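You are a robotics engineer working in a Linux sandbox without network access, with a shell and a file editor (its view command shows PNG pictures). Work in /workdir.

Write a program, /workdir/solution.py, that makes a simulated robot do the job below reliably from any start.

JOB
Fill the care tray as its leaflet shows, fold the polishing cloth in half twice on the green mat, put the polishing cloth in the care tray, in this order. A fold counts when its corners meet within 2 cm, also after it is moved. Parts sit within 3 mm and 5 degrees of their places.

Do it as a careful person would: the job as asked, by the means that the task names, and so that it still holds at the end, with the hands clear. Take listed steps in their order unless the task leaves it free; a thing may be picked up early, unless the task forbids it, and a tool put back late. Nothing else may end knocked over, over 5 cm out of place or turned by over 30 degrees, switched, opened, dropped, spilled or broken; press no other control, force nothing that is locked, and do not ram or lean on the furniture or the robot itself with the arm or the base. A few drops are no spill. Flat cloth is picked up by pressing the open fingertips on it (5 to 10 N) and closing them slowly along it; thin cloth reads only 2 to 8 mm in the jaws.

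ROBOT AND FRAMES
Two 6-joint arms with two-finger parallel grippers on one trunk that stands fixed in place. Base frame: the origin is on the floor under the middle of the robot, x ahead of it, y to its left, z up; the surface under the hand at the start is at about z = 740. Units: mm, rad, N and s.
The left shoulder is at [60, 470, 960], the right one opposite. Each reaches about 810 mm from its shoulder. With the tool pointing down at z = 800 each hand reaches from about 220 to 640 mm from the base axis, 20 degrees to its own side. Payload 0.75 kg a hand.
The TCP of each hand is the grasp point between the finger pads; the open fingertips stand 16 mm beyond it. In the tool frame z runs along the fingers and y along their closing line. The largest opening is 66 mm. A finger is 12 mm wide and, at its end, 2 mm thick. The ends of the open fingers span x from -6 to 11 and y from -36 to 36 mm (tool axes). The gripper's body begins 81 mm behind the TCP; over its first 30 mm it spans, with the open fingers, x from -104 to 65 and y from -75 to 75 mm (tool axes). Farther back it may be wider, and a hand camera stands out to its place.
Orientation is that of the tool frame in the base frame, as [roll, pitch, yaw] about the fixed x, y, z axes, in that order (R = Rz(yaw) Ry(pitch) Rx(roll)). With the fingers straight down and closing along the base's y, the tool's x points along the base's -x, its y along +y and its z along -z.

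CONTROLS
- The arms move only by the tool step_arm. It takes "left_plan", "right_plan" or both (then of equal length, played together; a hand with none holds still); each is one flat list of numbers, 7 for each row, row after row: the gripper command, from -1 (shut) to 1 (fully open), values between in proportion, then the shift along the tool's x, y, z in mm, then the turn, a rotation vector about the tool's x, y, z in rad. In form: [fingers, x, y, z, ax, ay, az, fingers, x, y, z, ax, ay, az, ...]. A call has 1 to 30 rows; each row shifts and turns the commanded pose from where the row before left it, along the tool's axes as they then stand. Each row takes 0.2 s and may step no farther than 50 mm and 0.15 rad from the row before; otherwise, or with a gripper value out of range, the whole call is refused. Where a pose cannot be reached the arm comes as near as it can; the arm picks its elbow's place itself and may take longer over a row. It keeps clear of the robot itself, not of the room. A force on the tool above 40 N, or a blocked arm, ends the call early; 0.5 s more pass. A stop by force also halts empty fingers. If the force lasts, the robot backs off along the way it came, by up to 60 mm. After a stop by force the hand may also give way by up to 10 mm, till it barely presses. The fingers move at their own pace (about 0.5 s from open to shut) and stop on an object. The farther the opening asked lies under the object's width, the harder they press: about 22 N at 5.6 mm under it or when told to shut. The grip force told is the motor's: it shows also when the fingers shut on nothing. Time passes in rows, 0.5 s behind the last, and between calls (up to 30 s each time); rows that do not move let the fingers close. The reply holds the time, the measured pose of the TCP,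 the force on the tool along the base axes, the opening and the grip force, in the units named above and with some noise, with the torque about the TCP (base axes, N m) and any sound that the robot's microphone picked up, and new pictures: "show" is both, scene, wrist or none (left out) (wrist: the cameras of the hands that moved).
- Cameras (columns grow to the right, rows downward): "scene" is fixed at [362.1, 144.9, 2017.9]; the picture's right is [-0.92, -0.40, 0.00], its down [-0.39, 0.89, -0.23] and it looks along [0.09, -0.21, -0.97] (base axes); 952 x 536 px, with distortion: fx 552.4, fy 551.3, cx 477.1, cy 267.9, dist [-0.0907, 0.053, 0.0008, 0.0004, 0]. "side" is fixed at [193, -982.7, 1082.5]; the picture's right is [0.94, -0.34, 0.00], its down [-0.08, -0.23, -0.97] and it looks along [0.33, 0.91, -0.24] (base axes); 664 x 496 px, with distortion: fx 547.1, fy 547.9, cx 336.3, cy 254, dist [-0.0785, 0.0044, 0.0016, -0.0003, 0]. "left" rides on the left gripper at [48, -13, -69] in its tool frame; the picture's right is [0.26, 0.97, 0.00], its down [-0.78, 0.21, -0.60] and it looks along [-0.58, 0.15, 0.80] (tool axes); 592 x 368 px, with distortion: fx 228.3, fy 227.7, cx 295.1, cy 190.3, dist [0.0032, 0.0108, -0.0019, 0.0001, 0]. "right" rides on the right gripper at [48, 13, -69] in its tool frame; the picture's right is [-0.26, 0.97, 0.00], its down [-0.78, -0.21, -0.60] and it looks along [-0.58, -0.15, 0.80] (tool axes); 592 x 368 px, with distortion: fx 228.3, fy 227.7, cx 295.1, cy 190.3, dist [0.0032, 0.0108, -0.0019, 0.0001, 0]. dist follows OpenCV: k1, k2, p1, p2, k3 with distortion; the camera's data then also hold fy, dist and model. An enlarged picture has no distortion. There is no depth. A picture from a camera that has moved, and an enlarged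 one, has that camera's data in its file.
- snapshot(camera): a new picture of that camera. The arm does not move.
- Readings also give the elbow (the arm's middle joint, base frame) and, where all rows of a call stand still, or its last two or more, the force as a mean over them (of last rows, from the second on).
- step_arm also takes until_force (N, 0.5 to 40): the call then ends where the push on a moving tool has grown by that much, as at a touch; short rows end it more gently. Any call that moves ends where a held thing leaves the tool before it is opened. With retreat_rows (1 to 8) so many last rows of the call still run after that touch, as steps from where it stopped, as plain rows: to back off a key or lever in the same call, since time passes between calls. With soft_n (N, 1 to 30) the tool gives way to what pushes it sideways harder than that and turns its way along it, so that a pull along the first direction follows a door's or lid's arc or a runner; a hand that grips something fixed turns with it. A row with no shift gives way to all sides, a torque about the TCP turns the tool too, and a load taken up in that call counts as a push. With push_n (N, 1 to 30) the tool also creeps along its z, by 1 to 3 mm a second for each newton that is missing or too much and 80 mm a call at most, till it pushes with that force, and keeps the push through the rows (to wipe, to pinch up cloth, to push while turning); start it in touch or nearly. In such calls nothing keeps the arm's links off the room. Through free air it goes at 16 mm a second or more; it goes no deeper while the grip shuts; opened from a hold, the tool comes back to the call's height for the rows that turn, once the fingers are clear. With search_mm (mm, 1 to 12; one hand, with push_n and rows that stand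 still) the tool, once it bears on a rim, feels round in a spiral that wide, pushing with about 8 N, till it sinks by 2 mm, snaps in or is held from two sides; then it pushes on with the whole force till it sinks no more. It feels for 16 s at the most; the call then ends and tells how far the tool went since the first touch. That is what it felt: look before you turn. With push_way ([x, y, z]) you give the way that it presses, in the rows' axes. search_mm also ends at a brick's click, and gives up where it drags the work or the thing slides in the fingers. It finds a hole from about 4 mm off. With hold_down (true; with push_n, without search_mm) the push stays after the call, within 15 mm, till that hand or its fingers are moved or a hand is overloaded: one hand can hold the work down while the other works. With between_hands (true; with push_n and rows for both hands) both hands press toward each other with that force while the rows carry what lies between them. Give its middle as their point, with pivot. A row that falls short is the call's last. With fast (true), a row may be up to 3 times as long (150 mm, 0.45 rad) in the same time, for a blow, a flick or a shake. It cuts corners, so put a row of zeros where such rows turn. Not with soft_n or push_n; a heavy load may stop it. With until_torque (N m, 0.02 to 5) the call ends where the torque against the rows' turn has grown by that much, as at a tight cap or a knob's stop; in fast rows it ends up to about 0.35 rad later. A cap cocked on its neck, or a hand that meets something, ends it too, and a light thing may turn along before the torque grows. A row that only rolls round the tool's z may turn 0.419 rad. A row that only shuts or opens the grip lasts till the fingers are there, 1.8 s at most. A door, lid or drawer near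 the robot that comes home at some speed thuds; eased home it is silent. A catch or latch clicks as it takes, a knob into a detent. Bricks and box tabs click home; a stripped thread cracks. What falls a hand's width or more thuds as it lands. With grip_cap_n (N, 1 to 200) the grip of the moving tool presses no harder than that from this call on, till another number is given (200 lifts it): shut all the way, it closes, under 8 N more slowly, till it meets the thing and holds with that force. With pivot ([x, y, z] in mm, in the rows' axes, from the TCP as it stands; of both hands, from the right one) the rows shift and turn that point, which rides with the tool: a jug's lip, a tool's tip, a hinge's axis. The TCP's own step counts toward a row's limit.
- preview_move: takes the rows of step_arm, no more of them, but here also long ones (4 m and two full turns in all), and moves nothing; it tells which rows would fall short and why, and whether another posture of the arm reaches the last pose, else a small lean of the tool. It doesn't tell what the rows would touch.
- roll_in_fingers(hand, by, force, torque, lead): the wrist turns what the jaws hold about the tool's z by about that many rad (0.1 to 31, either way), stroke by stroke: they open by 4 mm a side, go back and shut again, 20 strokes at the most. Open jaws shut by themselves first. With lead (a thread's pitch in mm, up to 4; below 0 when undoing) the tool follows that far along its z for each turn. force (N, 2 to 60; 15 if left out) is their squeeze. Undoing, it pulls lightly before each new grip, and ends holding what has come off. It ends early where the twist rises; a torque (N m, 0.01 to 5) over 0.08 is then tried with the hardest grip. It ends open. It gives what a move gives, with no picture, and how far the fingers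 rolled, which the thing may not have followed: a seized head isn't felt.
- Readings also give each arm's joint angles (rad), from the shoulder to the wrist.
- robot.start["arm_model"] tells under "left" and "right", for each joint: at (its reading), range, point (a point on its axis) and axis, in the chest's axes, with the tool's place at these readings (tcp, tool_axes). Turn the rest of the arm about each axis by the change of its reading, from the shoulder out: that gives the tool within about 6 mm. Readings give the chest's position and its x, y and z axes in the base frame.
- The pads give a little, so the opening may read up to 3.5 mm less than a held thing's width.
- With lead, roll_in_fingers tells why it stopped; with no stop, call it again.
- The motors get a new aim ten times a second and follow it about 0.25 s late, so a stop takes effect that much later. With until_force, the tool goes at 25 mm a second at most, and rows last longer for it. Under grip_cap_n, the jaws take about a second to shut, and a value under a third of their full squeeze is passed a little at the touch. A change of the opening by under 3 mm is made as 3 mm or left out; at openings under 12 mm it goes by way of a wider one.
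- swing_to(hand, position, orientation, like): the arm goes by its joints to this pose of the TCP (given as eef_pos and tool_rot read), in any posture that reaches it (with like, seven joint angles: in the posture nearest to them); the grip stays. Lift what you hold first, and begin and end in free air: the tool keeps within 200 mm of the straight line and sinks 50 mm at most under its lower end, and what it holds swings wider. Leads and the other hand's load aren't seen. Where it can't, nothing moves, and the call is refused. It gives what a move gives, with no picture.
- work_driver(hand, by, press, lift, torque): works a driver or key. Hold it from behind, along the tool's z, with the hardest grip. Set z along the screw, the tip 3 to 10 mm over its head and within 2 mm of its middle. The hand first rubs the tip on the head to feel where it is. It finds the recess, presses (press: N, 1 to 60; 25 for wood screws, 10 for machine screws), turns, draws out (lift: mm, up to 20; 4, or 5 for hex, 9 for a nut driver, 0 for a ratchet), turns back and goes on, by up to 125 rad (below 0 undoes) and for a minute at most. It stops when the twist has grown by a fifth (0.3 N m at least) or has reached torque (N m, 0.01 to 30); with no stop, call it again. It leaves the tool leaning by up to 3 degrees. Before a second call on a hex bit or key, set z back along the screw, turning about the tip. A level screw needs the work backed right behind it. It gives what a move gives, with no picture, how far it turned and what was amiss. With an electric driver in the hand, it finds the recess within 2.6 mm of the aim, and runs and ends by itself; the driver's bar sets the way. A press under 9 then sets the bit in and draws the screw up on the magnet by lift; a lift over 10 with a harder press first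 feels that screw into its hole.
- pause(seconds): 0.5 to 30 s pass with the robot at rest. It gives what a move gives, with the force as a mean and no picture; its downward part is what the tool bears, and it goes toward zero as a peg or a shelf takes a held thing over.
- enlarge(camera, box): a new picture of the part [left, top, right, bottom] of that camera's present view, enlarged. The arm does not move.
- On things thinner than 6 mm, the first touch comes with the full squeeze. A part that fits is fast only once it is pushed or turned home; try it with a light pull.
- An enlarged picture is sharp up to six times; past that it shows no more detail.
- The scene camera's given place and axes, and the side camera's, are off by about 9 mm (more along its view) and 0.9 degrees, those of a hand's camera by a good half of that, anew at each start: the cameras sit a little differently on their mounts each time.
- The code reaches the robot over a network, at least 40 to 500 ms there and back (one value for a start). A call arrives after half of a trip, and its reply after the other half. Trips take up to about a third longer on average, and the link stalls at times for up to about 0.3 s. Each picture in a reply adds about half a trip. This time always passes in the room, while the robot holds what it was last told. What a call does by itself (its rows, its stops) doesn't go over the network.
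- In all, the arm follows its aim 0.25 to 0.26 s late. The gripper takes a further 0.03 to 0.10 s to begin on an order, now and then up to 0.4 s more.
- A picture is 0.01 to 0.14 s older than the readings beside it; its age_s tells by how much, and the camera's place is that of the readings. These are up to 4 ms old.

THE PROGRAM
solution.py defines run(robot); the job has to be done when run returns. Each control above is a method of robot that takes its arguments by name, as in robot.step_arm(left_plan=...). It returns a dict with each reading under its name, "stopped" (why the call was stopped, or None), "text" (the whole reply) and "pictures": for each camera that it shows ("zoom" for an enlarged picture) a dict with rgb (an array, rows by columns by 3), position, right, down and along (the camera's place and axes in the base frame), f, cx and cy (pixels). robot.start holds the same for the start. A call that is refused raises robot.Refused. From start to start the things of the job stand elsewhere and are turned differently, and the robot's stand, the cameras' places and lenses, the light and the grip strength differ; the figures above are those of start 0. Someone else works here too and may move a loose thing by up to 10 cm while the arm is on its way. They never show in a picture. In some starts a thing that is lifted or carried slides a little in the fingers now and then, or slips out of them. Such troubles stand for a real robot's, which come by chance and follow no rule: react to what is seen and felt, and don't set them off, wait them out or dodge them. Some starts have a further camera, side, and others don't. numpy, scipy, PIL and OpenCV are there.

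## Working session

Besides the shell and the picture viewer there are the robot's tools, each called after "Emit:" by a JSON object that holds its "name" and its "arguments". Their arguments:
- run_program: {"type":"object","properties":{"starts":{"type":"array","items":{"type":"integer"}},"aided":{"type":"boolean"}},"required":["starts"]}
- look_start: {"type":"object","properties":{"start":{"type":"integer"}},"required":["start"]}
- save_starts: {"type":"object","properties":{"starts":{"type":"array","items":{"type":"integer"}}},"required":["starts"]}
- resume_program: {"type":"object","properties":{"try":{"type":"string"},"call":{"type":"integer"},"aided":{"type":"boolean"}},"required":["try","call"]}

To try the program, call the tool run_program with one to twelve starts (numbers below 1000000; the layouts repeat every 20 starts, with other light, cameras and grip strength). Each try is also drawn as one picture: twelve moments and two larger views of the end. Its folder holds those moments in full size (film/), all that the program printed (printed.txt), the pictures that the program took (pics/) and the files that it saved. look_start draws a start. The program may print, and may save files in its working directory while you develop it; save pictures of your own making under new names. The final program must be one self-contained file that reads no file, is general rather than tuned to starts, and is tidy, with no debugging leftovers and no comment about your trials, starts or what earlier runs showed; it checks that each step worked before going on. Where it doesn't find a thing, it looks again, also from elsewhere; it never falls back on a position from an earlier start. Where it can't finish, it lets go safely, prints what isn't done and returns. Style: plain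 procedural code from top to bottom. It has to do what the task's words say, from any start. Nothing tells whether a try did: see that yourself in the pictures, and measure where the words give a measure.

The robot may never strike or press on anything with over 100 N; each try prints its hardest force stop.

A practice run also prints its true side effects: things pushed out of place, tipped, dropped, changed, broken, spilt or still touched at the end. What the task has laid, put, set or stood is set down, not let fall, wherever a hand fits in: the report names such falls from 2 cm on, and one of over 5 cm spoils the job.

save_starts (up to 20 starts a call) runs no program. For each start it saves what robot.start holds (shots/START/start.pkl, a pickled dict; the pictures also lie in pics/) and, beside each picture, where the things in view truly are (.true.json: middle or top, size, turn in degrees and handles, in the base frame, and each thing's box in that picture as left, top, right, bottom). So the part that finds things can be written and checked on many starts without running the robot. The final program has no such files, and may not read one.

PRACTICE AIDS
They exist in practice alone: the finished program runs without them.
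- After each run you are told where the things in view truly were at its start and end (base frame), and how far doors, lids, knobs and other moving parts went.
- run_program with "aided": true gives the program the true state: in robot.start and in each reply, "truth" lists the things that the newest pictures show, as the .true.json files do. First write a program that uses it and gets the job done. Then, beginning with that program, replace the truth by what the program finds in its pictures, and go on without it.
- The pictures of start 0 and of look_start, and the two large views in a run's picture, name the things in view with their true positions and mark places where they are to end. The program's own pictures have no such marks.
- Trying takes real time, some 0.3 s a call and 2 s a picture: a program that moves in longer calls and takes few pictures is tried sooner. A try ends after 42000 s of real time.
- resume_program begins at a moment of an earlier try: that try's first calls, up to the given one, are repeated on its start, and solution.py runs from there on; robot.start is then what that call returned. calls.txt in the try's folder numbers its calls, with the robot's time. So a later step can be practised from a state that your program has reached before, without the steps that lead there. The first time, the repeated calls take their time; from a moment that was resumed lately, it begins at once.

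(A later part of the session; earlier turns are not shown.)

```bash
cd /workdir && sed -n 1240,1680p solution.py
```

```text
def best_place(w, hand, name, held, places, opening):
    """Of these priced poses of a held part, the one that suits the hand best, and its whole price."""
    options, best, points = [], (np.inf, None), hand_points(min(OPEN, width_in(name, held) + opening))
    for price, place in places:
        pose = place @ np.linalg.inv(held)
        if abs(pose[2, 1]) < 0.55 and pose[2, 2] < -0.2:
            passed = pose, shifted(pose, UP * 90), outlook_for(name, place, pose)
            spare = min(reach_to_spare(w, hand, near) for near in passed)
            if spare > 8:
                price += roll_of(w, hand, pose) ** 2 + max(0, 45 - spare) ** 2 / 200 + 300 * pose[2, 1] ** 2
                options.append((price, place, pose))
    for price, place, pose in sorted(options, key=lambda option: option[0]):
        room = room_around(w, carry(pose, points), name) if price < best[0] else 0
        if room > 1.5:
            best = min(best, (price + max(0, 10 - room) ** 2 / 4, place), key=lambda pair: pair[0])
    return best


def choose_hold(w, hand, name, goals):
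    """The price of bringing a part to one of these poses, the best hold, and the part's pose as turned for it."""
    best = (np.inf, None, None)
    for price, held in sorted(ways_to_hold(name, w.parts[name][2, 2] > 0.9), key=lambda way: way[0]):
        if price < best[0]:
            taking, place = best_place(w, hand, name, held, like_places(name, w.parts[name]), 16)
            if price + taking < best[0]:
                putting = best_place(w, hand, name, gripped(name, held), goals, 9)[0]
                best = min(best, (price + taking + putting, held, place), key=lambda plan: plan[0])
    return best


# ---------------------------------------------------------------- finding the parts

def spots_around(w, middle, half, step):
    return [ground_under(w, point) for point in ground_grid(middle, half, step, 0).reshape(-1, 3)]


def look_at_spots(w, camera, spots, margin):
    around = [(x, y, z) for x in (-margin, margin) for y in (-margin, margin) for z in (0, 90)]
    return look(w, camera, np.vstack([np.add(spots, shift) for shift in around]))


def guesses_at(w, name, spots, stances):
    in_hole = [hole_pose(w, name)] if name in PARTS and name in w.parts else []
    return in_hole + [pose for spot in spots for stance in stances for pose in stance(name, spot)]


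def hunt(w, name):
    """Look for a thing, standing or fallen: where it was taken, all over the bench, then through the hands' cameras."""
    stances, best = (standing,) if name == "stand" else (standing, lying, upturned), (0.0, None)
    if name in w.taken_from:
        view = look_at_spots(w, "scene", [w.taken_from[name][:3, 3]], 80)
        score, pose = search(w, view, name, [w.taken_from[name]], 12)
        if score > 0.62:
            return pose
    last = w.parts[name][:3, 3] if name in w.parts else carry(mat_pose(w), (0, 300, 0))
    areas = [last] + sorted((carry(mat_pose(w), (x, y, 0)) for x in (-90, 190) for y in (-420, -140, 140, 420)),
                            key=lambda area: np.linalg.norm(area - last))
    for area in areas:
        spots = spots_around(w, area, (100, 100), 100)
        view = look_at_spots(w, "scene", spots, 70)
        if name in w.parts:
            favour_changes(w, view)
        found = search(w, view, name, guesses_at(w, name, spots, stances), 60)
        best = max(best, found, key=lambda found: found[0])
        if best[0] > 0.62:
            return best[1]
    for area in areas[:5] if best[1] is None else [best[1][:3, 3]] + areas[:4]:
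        hand = "left" if area[1] > 0 else "right"
        way = (area - w.arms[hand].shoulder) * [1, 1, 0]
        outlook = w.arms[hand].shoulder + unit(way) * np.clip(np.linalg.norm(way) - 90, 260, 530)
        w.arms[hand].gap = 0.0 if w.arms[hand].holds else OPEN
        travel(w, hand, frame([*outlook[:2], bench_z(w) + 190], hand_axes(bearing(way))), 45)
        guesses = guesses_at(w, name, spots_around(w, area, (120, 120), 60), stances)
        found = search(w, look(w, hand), name, guesses, 35)
        best = max(best, found, key=lambda found: found[0])
        park(w, hand)
        if best[0] > 0.62:
            break
    if best[0] < 0.3:
        raise Stuck(f"the {name} was not found")
    return best[1]


def find_parts(w):
    """Make sure of every part that is not in the tray or in a hand, where it was or else anew."""
    zone = spots_around(w, carry(mat_pose(w), (40, 330, 0)), (220, 165), 110)
    names = [name for name in reversed(PARTS) if name not in w.seated + [arm.holds for arm in w.arms.values()]]
    if "stand" not in w.parts:
        view, names = look_at_spots(w, "scene", zone, 50), ["stand"] + names
    elif names:
        view = look_at_spots(w, "scene", [w.parts[name][:3, 3] for name in names], 60)
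    lost = []
    for name in names:
        if name in w.parts:
            score, pose = search(w, view, name, [w.parts[name]], 5)
        else:
            score, pose = search(w, view, name, guesses_at(w, name, [] if "pen" in name else zone, (standing,)), 70)
        if score > (0.36 if name in w.parts or "pen" in name else 0.5):
            w.parts[name] = pose
        else:
            lost.append(name)
    for name in sorted(lost, key=lambda name: name not in w.taken_from):
        w.parts[name] = hunt(w, name)


def relay_spot(w, name):
    """A free, even place that both hands reach well. A pen may topple on the cloth, so it needs the bare mat."""
    grid, radius = carry(mat_pose(w), ground_grid((0, 0), MAT_HALF, 2, MAT_TOP)), PARTS[name]["width"] / 2
    cloth = is_cloth(w, look(w, "scene", grid[::20, ::20].reshape(-1, 3)), grid)
    cloth = ndimage.binary_fill_holes(ndimage.binary_opening(cloth, iterations=2))
    bare, covered = (2 * ndimage.distance_transform_edt(np.pad(mask, 1))[1:-1, 1:-1] for mask in (~cloth, cloth))
    prices = np.max([np.linalg.norm(grid - arm.shoulder, axis=2) for arm in w.arms.values()], axis=0)
    prices += np.abs(grid[..., 1]) / 4 + 1.2 * np.maximum(0, w.state[0] - MAT_HALF[0] + 70 - grid[..., 0])
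    prices += np.where(cloth, 250 * ("pen" in name) + 8 * np.maximum(0, radius + 18 - covered),
                       12 * np.maximum(0, radius + 12 - bare))
    best = (np.inf, None)
    for index in np.argsort(prices, axis=None):
        index = np.unravel_index(index, prices.shape)
        if prices[index] > best[0]:
            break
        price = prices[index] + 3 * max(0, 70 - room_around(w, grid[index][None] + UP * 30, name))
        best = min(best, (price, grid[index] + UP * (CLOTH_TOP - MAT_TOP) * cloth[index]), key=lambda pair: pair[0])
    return best[1]


def see_tray(w):
    """See where the tray is now, with both hands out of the way."""
    for hand in HANDS:
        park(w, hand)
    if not track_tray(w) and not track_tray(w):
        raise Stuck("the care tray was not found")


# ---------------------------------------------------------------- taking and setting down

def look_at_part(w, hand, name, pose, margin=14.0):
    return look(w, hand, np.vstack([corners_of(name, pose) + margin * heading(k * np.pi / 2) for k in range(4)]))


def best_fit(w, view, name, guesses, spread, reach, trust=0.0):
    """The fit from the first guess, unless it is poor and another is better: by `trust`, more if it is far off."""
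    def merit(fit):
        change = middle_of(name, fit[0]) - middle_of(name, guesses[0]), 60 * (fit[0] - guesses[0])[:3, 2]
        return fit[1] - trust * (1 + np.linalg.norm(change, axis=1).sum() / 13)

    first = fit_part(w, view, name, guesses[0], spread, reach)
    if first[1] > 0.72:
        return first
    other = max((fit_part(w, view, name, guess, spread, reach) for guess in guesses[1:]), key=merit)
    return other if merit(other) > first[1] else first


def outlook_for(name, pose, grip):
    """The pose above a grip from which the hand's camera has the part in view."""
    return shifted(grip, (corners_of(name, pose)[:, 2].max() + 18 - grip[2, 3]) * (UP - grip[:3, 2] * [1, 1, 0]))


def take(w, hand, name, held):
    """Look at a part from close by, come down on it and grip it."""
    arm, pose = w.arms[hand], w.parts[name]
    grip = pose @ np.linalg.inv(held)
    arm.gap = min(OPEN, width_in(name, held) + 16)
    outlook = outlook_for(name, pose, grip)
    while room_around(w, carry(outlook, moving_points(w, hand))) < 10:
        outlook = shifted(outlook, UP * 10)
    travel(w, hand, outlook, 40)
    view = look_at_part(w, hand, name, pose)
    guesses = [pose] + [shifted(pose, 7 * heading(angle)) for angle in ANY_TURN[::4]]
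    pose, edges = best_fit(w, view, name, guesses, np.diag([4, 4, 1.2, 0.02, 0.02, 0.3]), 6)
    if edges < 0.55:
        guesses.insert(0, shifted(guesses[0], UP * 3))
        pose, edges = best_fit(w, view, name, guesses, np.diag([4, 4, 2.2, 0.04, 0.04, 0.3]), 6)
    if edges < (0.35 if times_missed(w, name, w.parts[name]) else 0.5):
        w.misses.append((name, middle_of(name, w.parts[name])))
        raise Setback(f"the {name} is not where it was")
    w.parts[name], grip = pose, pose @ np.linalg.inv(held)
    travel(w, hand, shifted(grip, UP * 14), 20)
    for attempt in range(3):
        glide(w, {hand: [grip]}, 6)
        miss = carry(np.linalg.inv(grip), true_pose(w, hand)[:3, 3])
        if np.abs(miss).max() < 3.5 or attempt == 2:
            break
        glide(w, {hand: [shifted(grip, UP * 30), shifted(grip, UP * 14)]}, 8)
    opening, width = arm.gap, width_in(name, gripped(name, held))
    set_gap(w, {hand: np.r_[np.linspace(opening, width - 2, 5), 0, 0]})
    gap = w.reading[hand + "_finger_gap"]
    if not width - 5 < gap < width + 3:
        set_gap(w, {hand: [opening] * 2})
        w.misses.append((name, middle_of(name, pose)))
        raise Setback(f"the {hand} hand did not get the {name}")
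    w.taken_from[name] = w.parts.pop(name)
    arm.holds, arm.load, arm.held = name, gap, gripped(name, np.linalg.inv(true_pose(w, hand)) @ w.taken_from[name])


def check_hold(w, hand, view=None):
    """See how the part sits in the fingers: it may have slid, rolled or swung about the pads."""
    arm = w.arms[hand]
    view = view or look_at_part(w, hand, arm.holds, true_pose(w, hand) @ arm.held, 20)
    check_grip(w, hand)
    tip = view.pose @ np.linalg.inv(arm.lens)
    pads, guess = carry(tip, (0, 0, -8)), tip @ arm.held
    rolled = 1.5 if PARTS[arm.holds]["width"] > 30 else 0.5
    spread = np.c_[np.kron(np.eye(2), tip[:3, :3]) * [rolled, 0.5, 0.5, 0.015, 0.035, 0.02], np.r_[2 * UP, 0, 0, 0]]
    spread[:3] += np.cross(spread[3:].T, guess[:3, 3] - pads).T
    for widest, trust in ((2, 0.13), (6, 0.06)):
        guesses = [frame(pads, turn(tip[:3, 1] * 0.13 * swing)) @ frame(-pads - UP * slide) @ guess
                   for swing in sorted(range(-widest, widest + 1), key=abs) for slide in (0, 6, 12, 18, 24, -6)]
        pose, edges = best_fit(w, view, arm.holds, guesses, spread, 2 + 2 * rolled, trust)
        if edges > 0.62:
            break
    if edges > 0.4:
        arm.held = np.linalg.inv(tip) @ pose


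def let_go(w, hand, opening):
    arm, gap = w.arms[hand], w.reading[hand + "_finger_gap"]
    w.parts[arm.holds], arm.holds = true_pose(w, hand) @ arm.held, None
    set_gap(w, {hand: np.minimum(OPEN, gap + np.array([-3, 0, 3, opening, opening]))})


def foot_of(w, hand):
    return true_pose(w, hand) @ w.arms[hand].held


def set_down(w, hand, places):
    """Set the held part down in one of these poses, and let go only once the ground holds it up."""
    arm, name = w.arms[hand], w.arms[hand].holds
    place = best_place(w, hand, name, arm.held, places, 9)[1]
    if place is None:
        place = foot_of(w, hand)
        place = frame(places[0][1][:3, 3] + UP * (place[2, 3] - corners_of(name, place)[:, 2].min()), place[:3, :3])

    def over(height):
        return shifted(place, UP * height) @ np.linalg.inv(arm.held)

    travel(w, hand, over(18))
    check_hold(w, hand)
    glide(w, {hand: [over(18), over(8)]}, 6)
    for depth, highest in ((2.5, 0.5), (4, 2), (6, np.inf), (11, np.inf), (18, np.inf)):
        glide(w, {hand: [over(-depth)]}, 2.5, until_force=6)
        if 1 - depth < foot_of(w, hand)[2, 3] - place[2, 3] < highest:
            break
    let_go(w, hand, 9 + np.clip(room_around(w, carry(true_pose(w, hand), moving_points(w, hand))), -2, 17))
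    w.parts[name] = shifted(place, (w.parts[name] - place)[:3, 3] * [1, 1, 0])
    rise(w, hand, PARTS[name]["height"] + 25)


def look_at_hole(w, name):
    """From one picture, see how the part sits in the right hand and where exactly its hole is."""
    mouth = carry(hole_pose(w, name), UP * HOLE_DEPTH)
    ends = carry(foot_of(w, "right"), UP * [[0], [PARTS[name]["height"] + 4]])
    view = look(w, "right", np.vstack([ring(mouth, 50, 8)[:, 0], ends]))
    check_hold(w, "right", view)
    for other, place in [*w.parts.items(), (name, foot_of(w, "right"))]:
        for _, corners in pieces_of(other):
            hide(view, carry(place, corners), 3)
    w.spread[TRAY, TRAY] += np.diag([2.0, 2.0, 0.008]) ** 2
    found = calibrate(w, view, ["holes"], 7 * pixels_per_mm(view, mouth))
    return found


def is_seated(w, name):
    """Look whether the part under the right hand sits down in its hole, and note where it is."""
    place = hole_pose(w, name)
    guesses = [shifted(place, UP * height) for height in (0, 10, HOLE_DEPTH)]
    view = look_at_part(w, "right", name, place)
    pose, edges = best_fit(w, view, name, guesses, np.diag([0.7, 0.7, 1.0, 0.02, 0.02, 0.03]), 3, 0.08)
    if edges < 0.42 or pose[2, 3] > place[2, 3] + 5:
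        w.parts[name] = pose if edges > 0.55 else w.parts[name]
        return False
    w.seated.append(name)
    w.parts[name] = place
    return True


def find_in_hole(w, name):
    """Take the right hand over the part's hole, and look from there whether it sits in it."""
    above = carry(hole_pose(w, name), UP * (PARTS[name]["height"] + 35))
    travel(w, "right", frame(above, hand_axes(bearing(above - w.arms["right"].shoulder), 0.2)))
    return is_seated(w, name)


def seat(w, name):
    """Put the part in the right hand into its hole. Returns whether it went in.

    The hand tilts a little on its way down, so that all joints keep running and none sticks."""
    hand, arm = "right", w.arms["right"]
    place = best_place(w, hand, name, arm.held, like_places(name, hole_pose(w, name)), 9)[1]
    if place is None:
        return False
    spin, errors, allowance = np.linalg.inv(hole_pose(w, name)) @ place, [], np.zeros(3)
    tilts = [0.003 * heading(bearing(place[:3, 3] - arm.shoulder) + angle) for angle in ANY_TURN[3::6]]

    def over(height, tilt=np.zeros(3)):
        twist = np.r_[allowance + UP * (HOLE_DEPTH + height), tilt * max(height, -5)]
        return nudged(hole_pose(w, name) @ spin, twist) @ np.linalg.inv(arm.held)

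    def miss():
        return (foot_of(w, hand) - hole_pose(w, name))[:3, 3]

    for attempt in range(6):
        camera_side = over(0)[:3, 0]
        for height in (22, 45):
            travel(w, hand, shifted(over(height), -(22 + (33 + height) * camera_side[2]) * camera_side * [1, 1, 0]))
            if look_at_hole(w, name):
                break
        else:
            raise Setback(f"the hole for the {name} is not where it was")
        joints = joints_for(w, hand, over(0), read_joints(w, hand))
        tilt = max(tilts, key=lambda tilt: np.abs(joints_for(w, hand, over(15, tilt), joints) - joints)[:5].min())
        glide(w, {hand: [over(max(30, height), tilt), over(12, tilt)]}, 8)
        glide(w, {hand: [over(level, tilt) for level in (0, -5, -HOLE_DEPTH - 4)]}, 3, until_force=3.5)
        if min(abs(miss()[2]), abs(miss()[2] - HOLE_DEPTH)) > 3:
            glide(w, {hand: [shifted(true_pose(w, hand), -UP * max(7, miss()[2] + 4))]}, 3, until_force=5)
        if miss()[2] < 4:
            check_hold(w, hand)
        if -8 < miss()[2] < 4:
            let_go(w, hand, 9)
            rise(w, hand, PARTS[name]["height"] + 25)
            if not is_seated(w, name) and not find_in_hole(w, name):
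                raise Setback(f"the {name} does not sit in its hole")
            return True
        errors.append((miss() - allowance) * [1, 1, 0])
        allowance = 0.25 * attempt * heading(2.4 * attempt) - np.sum(errors, axis=0) / (len(errors) + 1.5)
        glide(w, {hand: [shifted(true_pose(w, hand), UP * (HOLE_DEPTH + 22 - miss()[2]))]}, 7)
    return False


def stand_for_right(w, name, spot):
    """Stand a part on the spot. A fallen one may first have to be laid there the other way round."""
    for laying in (False, True):
        goals = {hand: lying_places(w, hand, name, spot) if laying else standing_places(name, spot) for hand in HANDS}
        plans = {hand: choose_hold(w, hand, name, goals[hand]) for hand in HANDS}
        hand = min(HANDS, key=lambda hand: plans[hand][0])
        if plans[hand][1] is not None:
            _, held, w.parts[name] = plans[hand]
            take(w, hand, name, held)
            set_down(w, hand, goals[hand])
            if laying:
                raise Setback(f"the {name} had to be turned round")
            return
    w.misses.append((name, middle_of(name, w.parts[name])))
    raise Setback(f"the {name} seems to be out of reach")


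def bring_to_tray(w, name):
    """Take a part with the right hand and seat it. One out of its reach is first stood on the mat for it."""
    see_tray(w)
    find_parts(w)
    spot, goals = relay_spot(w, name), like_places(name, hole_pose(w, name))
    stands = name in w.parts and w.parts[name][2, 2] > 0.9
    if stands and np.linalg.norm((w.parts[name] - hole_pose(w, name))[:2, 3]) < 16 and find_in_hole(w, name):
        return
    if w.arms["left"].holds:
        set_down(w, "left", standing_places(name, spot))
    elif not w.arms["right"].holds and (w.parts[name][2, 2] < 0.9 or choose_hold(w, "right", name, goals)[0] > 5):
        stand_for_right(w, name, spot)
    park(w, "left")
    if not w.arms["right"].holds:
        _, held, place = choose_hold(w, "right", name, goals)
        if held is None:
            raise Setback(f"the right hand has no hold on the {name}")
        w.parts[name] = place
        take(w, "right", name, held)
    if not seat(w, name):
        set_down(w, "right", standing_places(name, spot))
        raise Setback(f"the {name} did not go into its hole")


def check_tray(w):
    """Make sure that all parts still sit in their holes, in doubt from close by. Put in again what does not."""
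    before = w.state.copy()
    see_tray(w)
    if np.linalg.norm((w.state - before)[TRAY] * [1, 1, 130]) < 5:
        w.state = before
        w.parts.update({name: hole_pose(w, name) for name in w.seated})
    view = look_at_spots(w, "scene", [hole_pose(w, name)[:3, 3] for name in PARTS], 30)
    shown = {name: fit_part(w, view, name, hole_pose(w, name), on_the_ground(1, 0.02, 0), 2)[1] for name in w.seated}
    for name in PARTS:
        if shown.get(name, 1) < 0.55:
            w.seated.remove(name)
            find_in_hole(w, name)
        if name not in w.seated:
            bring_to_tray(w, name)
            raise Setback(f"the {name} had come out of its hole")


# ---------------------------------------------------------------- seeing the cloth

def cloth_points(w, view, middle, half, step):
    """The points of a level grid that the cloth covers in this picture."""
    grid = ground_grid(middle, half, step, bench_z(w) + CLOTH_TOP)
    patch = ndimage.binary_opening(is_cloth(w, view, grid), np.ones((3, 3)))
    return grid[ndimage.binary_fill_holes(largest_patch(ndimage.binary_closing(patch, iterations=round(5 / step))))]


def cloth_outline(w, middle, half):
    """The cloth within this part of the bench: its corners (near left, near right, far right, far left) and points."""
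    view = look(w, "scene", ground_grid(middle, half, 20, middle[2]).reshape(-1, 3))
    points = cloth_points(w, view, middle, half, 0.7)
    if len(points) < 3000:
        raise Setback("the cloth was not found")
    yaw = wrap(np.radians(cv2.minAreaRect(points[:, :2].astype(np.float32))[2]), np.pi / 2)
    corners = np.array([points[(points @ heading(yaw + np.radians(angle))).argmax()] for angle in (135, -135, -45, 45)])
    return corners, points


def see_cloth(w):
    """Find the whole cloth, with both hands out of the way."""
    for hand in HANDS:
        park(w, hand)
    points = cloth_points(w, look(w, "scene"), mat_pose(w)[:3, 3], (350, 600), 3)
    if len(points) < 300:
        raise Setback("the cloth was not found")
    return cloth_outline(w, (points.min(0) + points.max(0)) / 2, np.ptp(points, axis=0)[:2] / 2 + 25)


def cloth_shape(w, corners, points):
    """How far the work on the cloth has come, going by its outline."""
    share = len(points) * 0.7 ** 2 / CLOTH_SIZE ** 2
    width = np.linalg.norm(corners[[0, 2]] - corners[[1, 3]], axis=1).mean() / CLOTH_SIZE
    depth = np.linalg.norm(corners[[0, 2]] - corners[[3, 1]], axis=1).mean() / CLOTH_SIZE
    in_tray = carry(np.linalg.inv(tray_pose(w)), points)
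    if ((np.abs(in_tray[:, :2]) < np.add(TRAY_HALF, 3)).all(1) & (in_tray[:, 0] > INSERT_END - 10)).mean() > 0.97:
        return "in the tray" if 0.18 < share < 0.275 else "rumpled"
    if share > 0.8:
        return "flat"
    if 0.4 < share < 0.6 and width > 0.88 and depth < 0.62:
        return "folded once"
    if 0.18 < share < 0.34 and max(width, depth) < 0.65:
        return "folded twice"
    return "rumpled"


def check_unmoved(w, points):
    """Make sure that no cloth shows outside the place where it was seen."""
    grid = ground_grid((points.min(0) + points.max(0)) / 2, np.ptp(points, axis=0)[:2] / 2 + 50, 2, points[0, 2])
    view = look(w, "scene", grid[::10, ::10].reshape(-1, 3))
    yellow = grid[ndimage.binary_opening(is_cloth(w, view, grid), np.ones((3, 3)))]
    outside = (cKDTree(points[::7]).query(yellow)[0] > 7).sum() * 2 ** 2
```

```bash
cd /workdir && sed -n 1680,2181p solution.py
```

```text
    outside = (cKDTree(points[::7]).query(yellow)[0] > 7).sum() * 2 ** 2
    if outside > 600:
        raise Setback("the cloth has been moved")


def on_outline(points, spot, inward):
    """This spot, moved along `inward` onto the mat at the cloth's outermost edge."""
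    near = points[np.abs((points - spot) @ np.cross(UP, inward)) < 10]
    return spot + inward * ((near - spot) @ inward).min() + UP * (MAT_TOP - CLOTH_TOP)


def leftward_of(w, corners):
    """The way across the twice folded cloth from its open side: as it was folded, unless it has been turned since."""
    seen = unit(corners[[0, 3]].mean(0) - corners[[1, 2]].mean(0))
    return w.leftward if seen @ w.leftward > 0.995 else seen


def open_corner(w, corners, points, inward):
    """A frame on the mat at the cloth's far right corner, with x pointing away along its right edge and y inward."""
    far, near = np.cross(inward, UP), points[np.linalg.norm(points - corners[2], axis=1) < 45]
    place = far * (near @ far).max() + inward * (near @ inward).min() + UP * (bench_z(w) + MAT_TOP)
    return frame(place, np.c_[far, inward, UP])


def read_layers(w, view, corner):
    """Seen from outside, each layer's hem is a step from dark to bright, and the top layer's is the innermost.

    Returns the top layer's corner, and how far inward the next hem lies, both from the outermost corner."""
    local = ground_grid((-18, 20), (32, 36), 0.25, 5)
    xs, ys, grid = local[:, 0, 0], local[0, :, 1], carry(corner, local)
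    cloth = largest_patch(ndimage.binary_opening(is_cloth(w, view, grid), iterations=4))
    shade = np.nan_to_num(colours_at(view, grid)[..., :2].mean(-1))
    sharp, soft = (ndimage.gaussian_filter(shade, (4, width), order=(0, 1)) for width in (1.6, 8))
    labels, _ = ndimage.label((sharp - soft > 0.01) & ndimage.binary_dilation(cloth, iterations=5))
    lengths = np.array([0] + [np.ptp(xs[rows]) for rows, _ in ndimage.find_objects(labels)])
    hems = lengths[labels] > 12
    innermost = np.where(hems, ys, -99).max(1)
    end = np.argmax(np.r_[(np.diff(innermost) < -2) & (xs[1:] > -30), True]) - 4
    if innermost[end] == -99 or cloth[-1].any() or cloth[:, 0].any():
        raise Setback("the cloth's corner is not where it was")
    outermost = np.array([xs[cloth.any(1)].max(), ys[cloth[xs > -25].any(0)].min()])
    second = ys[hems[end - 20] & (ys < innermost[end - 20] - 3.5)].max(initial=outermost[1])
    return (xs[end], innermost[end] - 2.7) - outermost, max(0, second - 1.5 - outermost[1])


# ---------------------------------------------------------------- gripping the cloth

def can_follow(w, hand, poses, gap):
    """Whether the arm can pass through these poses with the hand's body clear of everything."""
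    points = hand_points(gap)
    body = points[points[:, 2] < -20]
    steps = [(start, difference(end, start)) for start, end in zip(poses, poses[1:])]
    way = [nudged(start, step * share) for start, step in steps
           for share in np.linspace(0, 1, 2 + int(np.linalg.norm(step[:3]) / 15))]
    return (within_reach(w, hand, poses[0]) and all(reach_to_spare(w, hand, pose, True) > 12 for pose in way)
            and all(room_around(w, carry(pose, body)) > 7 for pose in way[::2]))


def pressing(w, hand, force):
    """The options for pressing down, and a little toward the shoulder, or the soft arm would skid outward."""
    pose = true_pose(w, hand)
    way = unit(-UP - 0.45 * heading(bearing(pose[:3, 3] - w.arms[hand].shoulder))) @ pose[:3, :3]
    return dict(push_n=force, push_way=[float(value) for value in way])


def hover(w, hand, pose, opening):
    w.arms[hand].gap, above = opening, shifted(pose, UP * 18)
    if np.linalg.norm(difference(above, true_pose(w, hand))[:3]) > 8:
        travel(w, hand, above)


def land(w, hand, pose, drift=0.0):
    """Bring the hovering fingertips down on this pose till they touch, and again if they are off it.

    `drift` is how far forward the soft arm tends to land."""
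    aim = shifted(pose, -drift * mat_pose(w)[:3, 0])
    for attempt in range(4):
        if attempt:
            glide(w, {hand: [shifted(true_pose(w, hand), UP * 35), shifted(aim, UP * 18)]}, 8)
        glide(w, {hand: [shifted(aim, UP * 7)]}, 4)
        glide(w, {hand: [shifted(aim, -UP * 5)]}, 3, until_force=4)
        miss = (true_pose(w, hand) - pose)[:3, 3] * [1, 1, 0]
        if (np.abs(miss @ pose[:3, :2]) < (3.5, 2.2)).all():
            return
        aim = shifted(aim, -0.4 * miss)


def shut_on_cloth(w, hand, thinnest, thickest, force):
    """Ease the push, so that the fingers can slide, and shut them fully. Returns whether they hold the cloth."""
    arm = w.arms[hand]
    waiting = w.reading[hand + "_finger_gap"] * (w.reading[hand + "_finger_force"] < 5)
    set_gap(w, {hand: [waiting] * 3 + [0, 0]}, **pressing(w, hand, force))
    if w.reading[hand + "_finger_force"] < 15 or w.reading[hand + "_finger_gap"] > thickest:
        set_gap(w, {hand: [w.reading[hand + "_finger_gap"] + 4.5, 0, 0]})
    if not thinnest < w.reading[hand + "_finger_gap"] < thickest:
        set_gap(w, {hand: [30, 30]})
        return False
    arm.load, arm.trail = w.reading[hand + "_finger_gap"], [true_pose(w, hand)]
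    return True


def pinch(w, hand, pose):
    """Press the open fingertips on flat cloth and close them slowly along it."""
    for opening in PINCH_OPENINGS:
        hover(w, hand, pose, opening)
        land(w, hand, pose, 1.2)
        gaps = [*closing(opening, 10.5), 0, 0]
        play(w, {hand: [true_pose(w, hand)] * len(gaps)}, {hand: gaps}, **pressing(w, hand, 9.0))
        if shut_on_cloth(w, hand, 1.2, 5.5, 1.0):
            return
    raise Setback(f"the {hand} hand did not get the cloth")


def fingertips(w, hand, inward):
    """The outer and the inner fingertip."""
    tips = carry(true_pose(w, hand), [(0, side * w.reading[hand + "_finger_gap"] / 2, 0) for side in (1, -1)])
    return tips[np.argsort(tips @ inward)]


def rocked(pin, inward, axes, gap, climb):
    """The pose with the inner fingertip at `pin`, and by `climb` higher than the outer one."""
    tilt = turn(np.cross(inward, UP) * np.arcsin(climb / gap))
    return frame(pin - tilt @ inward * gap / 2, tilt @ axes)


def closing(first, last):
    """Openings from the first to the last, in steps that the gripper does not leave out."""
    return np.linspace(first, last, 1 + int((first - last) / 3.3))


def rock(w, hand, inward, floor, steps, force, ahead=0.0):
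    """While pressing, close toward the inner fingertip, set `ahead` by so much, with the outer one at height `floor`.

    A step gives the opening and how much higher the inner tip is. Returns the height at which the outer tip ends."""
    outer, inner = fingertips(w, hand, inward)
    level = turn(np.cross(UP, inward) * np.arcsin(unit(inner - outer)[2])) @ true_pose(w, hand)[:3, :3]
    pin = np.r_[inner[:2], floor] + inward * ahead
    track = [rocked(pin + UP * climb, inward, level, gap, climb) for gap, climb in steps]
    play(w, {hand: track}, {hand: [gap for gap, _ in steps]}, **pressing(w, hand, force))
    return fingertips(w, hand, inward)[0, 2]


def sweep(w, hand, inward, floor, thick, depth, lack):
    """Set the pin down by `lack` farther in, and close toward it. Toward the end it comes off the cloth.

    Each step makes up for the tilt that friction has left out. If the pin slides, it is set lower."""
    gaps = closing(depth + 2 * lack, 14.6)
    climbs = thick + np.interp(gaps, (14.6, 18, 25), (2.5, 0.7, -0.2))
    rock(w, hand, inward, floor, [(gaps[0], TIP_CLEAR)] + [(gaps[0], climbs[0])] * 3, 9.0, lack)
    for step in range(1, len(gaps)):
        pin = fingertips(w, hand, inward)[1]
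        rock(w, hand, inward, floor, [(gaps[k], climbs[k]) for k in (step - 1, step, step)], 9.0)
        if (pin - fingertips(w, hand, inward)[1]) @ inward > 1:
            climbs -= 0.3


def scoop_pose(edge, inward, axes, layers, opening):
    """The pose in which a scoop at this point of the lowest layer's edge begins, with the inner fingertip down."""
    pin = edge + inward * (SCOOP_DEPTHS[layers] + 3.5) + UP * LAYER * layers
    return rocked(pin, inward, axes, opening, LAYER * layers - 2.5)


def scoop(w, hand, points, edge, inward, axes, layers, opening):
    """Take all layers at their edge, and lift it a little.

    The inner fingertip feels how thick they are. The outer one slides along the mat up to them, or if it sticks, is
    set down nearer. Then the inner one pins them, so that they rise into a ridge, and comes off before they shut."""
    thick, depth = LAYER * layers, SCOOP_DEPTHS[layers]
    for gap in (opening, opening - 8):
        hover(w, hand, scoop_pose(edge, inward, axes, layers, gap), gap)
        check_unmoved(w, points)
        land(w, hand, scoop_pose(edge, inward, axes, layers, gap))
        set_gap(w, {hand: [gap] * 5}, **pressing(w, hand, 3.5))
        top = fingertips(w, hand, inward)[1, 2]
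        floor = rock(w, hand, inward, top - thick, [(step, TIP_CLEAR) for step in [*closing(gap, depth), depth]], 3.5)
        if (edge - fingertips(w, hand, inward)[0]) @ inward < 4.3:
            break
    thick = (thick + np.clip(top - floor, 0.5 * thick, 1.6 * thick)) / 2
    lack = np.clip(depth - (fingertips(w, hand, inward)[1] - edge) @ inward, -5, 4)
    sweep(w, hand, inward, floor, thick, depth, lack if layers == 4 and abs(lack) > 1.5 else 0)
    thinnest, push = {2: (1.2, 2.5), 4: (3.25, 1.0)}[layers]
    if not shut_on_cloth(w, hand, thinnest, 8.6, push):
        raise Setback(f"the {hand} hand did not get the cloth")
    glide(w, {hand: [shifted(true_pose(w, hand), UP * 15 + inward * 4)]}, 8)
    if w.reading[hand + "_finger_gap"] < thinnest:
        raise Setback(f"a layer of the cloth slid out of the {hand} hand")


def leaning_to_reach(w, hand, base, spot, yaw, gap):
    """The least leaning pose in which the hand reaches this spot of the frame `base`."""
    for lean in np.radians(np.arange(0, 43, 6)):
        pose = base @ frame(spot, hand_axes(yaw, lean))
        if can_follow(w, hand, [pose, shifted(pose, UP * 30)], gap):
            return pose
    raise Setback("the cloth's corner is out of reach")


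def drag(w, hand, pose, shift):
    """Set the shut fingertips down in this pose, and slide the cloth that lies uppermost under them."""
    w.arms[hand].gap = 0.0
    travel(w, hand, shifted(pose, UP * 22))
    glide(w, {hand: [shifted(pose, UP * 14)]}, 4)
    glide(w, {hand: [pose]}, 3, until_force=3)
    goal, stroke = true_pose(w, hand)[:3, 3] + shift, shift + 4 * unit(shift) + 2 * mat_pose(w)[:3, 0]
    for _ in range(3):
        glide(w, {hand: [shifted(true_pose(w, hand), stroke)]}, 3, **pressing(w, hand, 2.0))
        stroke = (goal - true_pose(w, hand)[:3, 3]) * [1, 1, 0]
        if stroke @ unit(shift) < 2.5:
            break
    glide(w, {hand: [shifted(true_pose(w, hand), UP * 30)]}, 8)


def release(w, paths, opening):
    """Open the fingers only a little, so that the layers stay, and take them away through these poses."""
    set_gap(w, {hand: np.linspace(opening / 2.7, opening, 4) for hand in paths})
    glide(w, paths, 12)


def put_cloth_back(w):
    """Each hand that still holds the cloth goes back the way that it came, and lets go."""
    holders = [hand for hand in HANDS if w.arms[hand].load and not w.arms[hand].holds]
    if holders:
        trails = {hand: w.arms[hand].trail for hand in holders}
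        count = min(len(trail) for trail in trails.values())
        ways = {hand: trail[::-1][:count - 1] + [shifted(trail[0], UP * 5)] for hand, trail in trails.items()}
        try:
            glide(w, ways, 12)
        finally:
            release(w, {hand: [true_pose(w, hand) @ frame(UP * -40)] for hand in holders}, 26)


# ---------------------------------------------------------------- folding

def first_way(w, hand, grip, offset):
    """The price of the least leaning poses by which a hand takes its end of the middle line to the front, and these."""
    side, half = SIDE[hand], CLOTH_SIZE / 2 - PINCH_INSET + 4.5
    for price, first, last in sorted((abs(first - 20) + abs(last - 20) + abs(first - last), first, last)
                                     for first in range(16, 45, 4) for last in range(4, 29, 4)):
        poses = [grip @ frame(0, turn([0, -np.radians(first), 0]))]
        for x, z, tilt, slack in FIRST_FOLD:
            lean = np.radians(np.interp(x, (-60, 10), (last, first)))
            axes = turn([0, -np.radians(tilt), 0]) @ hand_axes(-side * np.pi / 2, lean)
            poses.append(mat_pose(w) @ frame(offset + (x, side * (half - slack), z), axes))
        poses.insert(-1, poses[-2] @ frame(UP * -35))
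        if can_follow(w, hand, poses, 30):
            return price, poses
    return np.inf, None


def later_price(w, middle, leftward):
    """The price of folding and stowing a strip that lies with its middle at this point."""
    folding = second_way(w, middle + leftward * CLOTH_SIZE / 2, -leftward, CLOTH_SIZE)[0]
    return folding + 2 * np.degrees(stowing_way(w, middle - leftward * CLOTH_SIZE / 2, leftward, 0, SCOOP_OPENING)[0])


def plan_first_fold(w, corners):
    """Each hand's poses for the first fold, placed so that the later steps are within reach too."""
    ahead, leftward = mat_pose(w)[:3, :2].T
    middles = {hand: corners[ENDS[hand]].mean(0) + PINCH_AHEAD * ahead for hand in HANDS}
    across = unit(middles["left"] - middles["right"])
    grips = {hand: frame(middles[hand] - side * PINCH_INSET * across, hand_axes(bearing(-side * across)))
             for hand, side in SIDE.items()}
    best = (np.inf, None)
    for shift in (20, 10, 0, -7, -14):
        offset = np.array([max(-10, NEAREST_CREASE - w.state[0] - FIRST_FOLD[-2][0]), shift, 0])
        middle = carry(mat_pose(w), offset + (FIRST_FOLD[-2][0] + 56, 0, MAT_TOP))
        later = np.mean([min(300, later_price(w, middle + error * leftward, leftward)) for error in (-10, 0, 10)])
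        if later < best[0]:
            ways = {hand: first_way(w, hand, grips[hand], offset) for hand in HANDS}
            price = later + sum(price for price, _ in ways.values()) + abs(shift - 14) / 2
            best = min(best, (price, {hand: poses for hand, (_, poses) in ways.items()}), key=lambda plan: plan[0])
    if best[1] is None:
        raise Stuck("the cloth is out of reach")
    return best[1]


def pinched_far(w, corners):
    """The hands that have pinched the cloth well beyond the middle between their two corners."""
    far = unit(corners[[3, 2]].mean(0) - corners[[0, 1]].mean(0))
    drawn_in, _ = cloth_outline(w, corners.mean(0), (175, 175))
    return [hand for hand in HANDS if (true_pose(w, hand)[:3, 3] - drawn_in[ENDS[hand]].mean(0)) @ far > 8.5]


def fold_first(w, corners, points):
    """Pinch both ends of the middle line, lift till the halves hang together, and lay them down toward the robot."""
    ways = plan_first_fold(w, corners)
    for hand in HANDS:
        hover(w, hand, ways[hand][0], PINCH_OPENINGS[0])
    check_unmoved(w, points)
    for hand in HANDS:
        pinch(w, hand, ways[hand][0])
    w.pinched_far = pinched_far(w, corners)
    glide(w, {hand: [shifted(true_pose(w, hand), UP * 90), ways[hand][1]] for hand in HANDS}, 15)
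    glide(w, {hand: ways[hand][1:6] for hand in HANDS}, 12)
    glide(w, {hand: ways[hand][6:7] for hand in HANDS})
    release(w, {hand: [true_pose(w, hand) @ frame(UP * -35), ways[hand][-1]] for hand in HANDS}, 22)


def jutting_corner(points, end, far, inward):
    """How far behind this far corner of the strip the other half's corner juts out of the outline, or 0."""
    back, out = ((end - points) @ np.c_[far, inward]).T
    lags = np.arange(5, 56)
    widths = np.array([out[np.abs(back - lag) < 1].max(initial=-CLOTH_SIZE) for lag in lags])
    steps = widths[7:] - widths[:-7]
    return lags[7 + steps.argmax()] if steps.max() > 1.6 else 0


def even_fold(w):
    """Where the two halves end apart, slide the upper one into line with the lower one; back, if they draw apart."""
    corners, points = see_cloth(w)
    for hand in HANDS:
        upper_short, last_lag = hand in w.pinched_far, np.inf
        for _ in range(2):
            near, end = corners[ENDS[hand]]
            far = unit(end - near)
            inward = SIDE[hand] * np.cross(far, UP)
            lag = jutting_corner(points, end, far, inward)
            if lag < 14:
                break
            upper_short, last_lag = upper_short != (lag > last_lag + 3), lag
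            gain, depth = (0.9, 80) if upper_short else (-1.3, 62)
            spot = near + depth * far + 28 * inward + UP * (MAT_TOP - CLOTH_TOP)
            pose = leaning_to_reach(w, hand, frame(spot), 0, bearing(spot - w.arms[hand].shoulder), 0)
            drag(w, hand, pose, gain * min(lag, 33) * (far + 0.23 * inward))
            corners, points = see_cloth(w)


def folding_poses(goal, inward, lean, tilt):
    """Poses that carry the gripped edge over to the point `goal` of the other one. The last two unroll the hem.

    The hem lands farther from a tilted hand; from a leaning one less far, and more to the front."""
    steps = [(239, 40, 0.15), (199, 78, 0.35), (149, 105, 0.55), (96, 72, 0.8), (46, 18, 1), (25, 38, 1), (10, 53, 1)]
    yaw = bearing(inward) + np.pi / 2
    goal = goal + (inward * (lean - tilt) - heading(yaw) * lean) / 4
    return [frame(goal - back * inward + UP * z, hand_axes(yaw, *np.radians([lean, -tilt * share])))
            for back, z, share in steps]


def second_way(w, edge, inward, length):
    """The best way to fold this edge of the strip over: price, hand, lean, tilt, and how far to pull it back first."""
    choices = [("left", tilt, pull) for tilt in range(0, 37, 6) for pull in (0, 30, 60, 90)]
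    choices += [("right", tilt, 0) for tilt in (-12, 0, 12)]
    ways = [(1.5 * lean + abs(tilt + 12) + 3 * max(0, lean - 24, tilt - 24) + pull / 10, hand, lean, tilt, pull)
            for lean in (0, 6, 12, 18, 21, 24, 27, 30, 33) for hand, tilt, pull in choices]
    for price, hand, lean, tilt, pull in sorted(ways):
        axes, goal = hand_axes(bearing(inward) + np.pi / 2, np.radians(lean)), edge + (length - pull) * inward
        first = scoop_pose(edge, inward, axes, 2, SCOOP_OPENING)
        last = rocked(edge + inward * 40, inward, axes, 14.6, 4.5)
        swept = carry(frame(edge - inward * pull + UP * 10, first[:3, :3]), [(x, 0, 0) for x in range(-80, 81, 20)])
        if pull and not (within_reach(w, "right", frame(goal, hand_axes(0.0))) and room_around(w, swept) > 10):
            continue
        if can_follow(w, hand, [first, last] + folding_poses(goal, inward, lean, tilt), 32):
            return price, hand, lean, tilt, pull
    return np.inf, None, 0, 0, 0


def fold_second(w, corners, points):
    """Scoop up the middle of the left edge, both layers, and carry it over to the right one."""
    inward = unit(corners[2] - corners[3])
    edge = on_outline(points, corners[[0, 3]].mean(0), inward)
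    goal = on_outline(points, corners[[1, 2]].mean(0), -inward)
    _, hand, lean, tilt, pull = second_way(w, edge, inward, (goal - edge) @ inward)
    if hand is None:
        raise Stuck("the folded cloth is out of reach")
    scoop(w, hand, points, edge, inward, hand_axes(bearing(inward) + np.pi / 2, np.radians(lean)), 2, SCOOP_OPENING)
    thin = w.reading[hand + "_finger_gap"] < 3.6
    aside = (true_pose(w, hand)[:3, 3] - edge) @ np.cross(UP, inward)
    if pull:
        raised = shifted(true_pose(w, hand), UP * 22)
        glide(w, {hand: [raised, shifted(raised, -inward * pull)]}, 10)
        corners, points = cloth_outline(w, goal - inward * (pull + 40), (100, 90))
        inward = unit((corners[[1, 2]].mean(0) + aside * np.cross(UP, inward) - true_pose(w, hand)[:3, 3]) * [1, 1, 0])
        goal = on_outline(points, corners[[1, 2]].mean(0), -inward)
    w.lower_edge, w.lower_corner, w.leftward, w.overhang = goal, corners[2], -inward, None
    poses = folding_poses(goal + aside * np.cross(UP, inward) - 15 * thin * inward, inward, lean, tilt)
    glide(w, {hand: poses[:-2]}, 12)
    set_gap(w, {hand: np.linspace(12, 32, 4)})
    glide(w, {hand: poses[-2:]}, 12)


def square_cloth(w):
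    """Look at the four corners from close by. If they lie apart, slide the upper two toward the lower two."""
    corners, points = see_cloth(w)
    unmoved = np.linalg.norm(w.lower_edge + 75 * w.leftward - corners.mean(0)) < 25
    if w.overhang is None:
        outermost = on_outline(points, w.lower_edge, w.leftward) if unmoved else w.lower_edge
        w.overhang = np.clip((w.lower_edge - outermost) @ w.leftward, -3, 30)
    overhang = max(0, w.overhang, unmoved * ((w.lower_corner - corners[2]) @ w.leftward + 1))
    for enough in (13, 16, 18, 20, np.inf):
        corner = open_corner(w, corners, points, leftward_of(w, corners))
        w.arms["right"].gap = OPEN
        travel(w, "right", leaning_to_reach(w, "right", corner, (-22, 15, 50), np.pi / 2, OPEN))
        view = look(w, "right", carry(corner, [(x, y, z) for x in (-60, 14) for y in (-16, 56) for z in (0, 12)]))
        top, second = read_layers(w, view, corner)
        short, beyond = top[1] - overhang, overhang - second
        apart = np.hypot(top[0], max(short, beyond + 4))
        shift = np.array([max(0, -8 - top[0]), min(1 + (beyond - short) / 2, np.inf if beyond > 12 else 0), 0])
        if apart < enough or np.linalg.norm(shift) < 3.5:
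            break
        pose = leaning_to_reach(w, "right", corner, (top[0] - 28, top[1] + 25, 0), 0, 0)
        drag(w, "right", pose, corner[:3, :3] @ shift)
        overhang = max(0, overhang - max(0, shift[1])) + max(0, -0.7 * shift[1] - second)
        w.overhang -= max(0.15 * shift[1], shift[1])
        corners, points = see_cloth(w)
    if apart > 20:
        print("The cloth's corners could not be brought within 2 cm of each other.")


def stowing_way(w, edge, inward, aside, opening):
    """The least lean with which the right hand can take the folded cloth to the bay, and its poses."""
    yaw = bearing(inward) - np.pi / 2
    lifts = [(45, 45, 12), (65, 100, 15), (60, 160, 15)]
    steps = [(63, 160, 15), (66, 112, 17), (36, 82, 20), (-1, 62, 22), (-33, 48, 22)]
    for lean in np.radians([0, 6, 12, 18, 24, 30, 38]):
        poses = [scoop_pose(edge, inward, hand_axes(yaw, lean), 4, opening)]
        poses += [frame(edge + along * inward + UP * z, hand_axes(yaw, lean, np.radians(tilt)))
                  for along, z, tilt in lifts]
        poses += [tray_pose(w) @ frame((BAY_MIDDLE + aside, y, TRAY_FLOOR + z), hand_axes(0, lean, np.radians(tilt)))
                  for y, z, tilt in steps]
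        if can_follow(w, "right", poses[:4], opening) and can_follow(w, "right", poses[3:], 32):
            return lean, poses
    return np.inf, None


def stow_cloth(w, corners, points):
    """Scoop up all four layers at their open side, let them hang over the bay and lay them down in it."""
    hand, inward = "right", leftward_of(w, corners)
    edge = on_outline(points, corners[[1, 2]].mean(0) + np.cross(inward, UP), inward) + w.overhang * inward
    opening, aside = min(OPEN, SCOOP_OPENING + max(0, w.overhang - 3)), (edge - corners.mean(0)) @ np.cross(inward, UP)
    see_tray(w)
    lean, poses = stowing_way(w, edge, inward, aside, opening)
    if poses is None:
        raise Stuck("the folded cloth is out of reach")
    planned = tray_pose(w)
    scoop(w, hand, points, edge, inward, hand_axes(bearing(inward) - np.pi / 2, lean), 4, opening)
    glide(w, {hand: poses[1:4]}, 15)
    track_tray(w)
    poses = [tray_pose(w) @ np.linalg.inv(planned) @ pose for pose in poses]
    glide(w, {hand: poses[4:5]}, 15)
    glide(w, {hand: poses[5:]}, 10)
    release(w, {hand: [true_pose(w, hand) @ frame(UP * -60)]}, 32)


def change_cloth(w, work, before, after):
    """Do this work on the cloth, if it has the shape for it, and see what has come of it."""
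    corners, points = see_cloth(w)
    if cloth_shape(w, corners, points) == before:
        try:
            work(w, corners, points)
        finally:
            put_cloth_back(w)
        corners, points = see_cloth(w)
    shape = cloth_shape(w, corners, points)
    if shape == before:
        raise Setback(f"the cloth is still {before}")
    if shape != after:
        raise Stuck(f"the cloth is {shape} instead of {after}")
# ---------------------------------------------------------------- the job

def persist(w, step, *arguments, tries=12):
    """Repeat a step after each setback, that often at the most."""
    for attempt in range(tries):
        try:
            for hand in HANDS if attempt else ():
                rise(w, hand, 130)
            return step(w, *arguments)
        except Setback as setback:
            print(f"Trying again: {setback}.")
    raise Stuck(f"a step failed {tries} times")


def clear_hands(w):
    """Set down what a hand still holds, and take both hands away."""
    for hand in HANDS:
        name = w.arms[hand].holds
        if name:
            set_down(w, hand, standing_places(name, relay_spot(w, name)))
        park(w, hand)


def run(robot):
    w = begin(robot)
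    steps = [("finding the mat and the tray", survey)]
    steps += [(f"putting the {name} in the tray", bring_to_tray, name) for name in PARTS]
    steps += [("checking the filled tray", check_tray),
              ("folding the cloth once", change_cloth, fold_first, "flat", "folded once"),
              ("evening out that fold", even_fold),
              ("folding it a second time", change_cloth, fold_second, "folded once", "folded twice"),
              ("squaring its corners", square_cloth),
              ("putting it in the tray", change_cloth, stow_cloth, "folded twice", "in the tray")]
    for index, (_, *step) in enumerate(steps):
        try:
            persist(w, *step)
        except (Stuck, robot.Refused) as trouble:
            print(f"Stopped: {trouble}. Not done: {', '.join(step[0] for step in steps[index:])}.")
            try:
                persist(w, clear_hands, tries=3)
            except (Stuck, robot.Refused) as trouble:
                print(f"The hands could not be taken away: {trouble}.")
            return
    print("The parts and the folded cloth are in the tray.")
```

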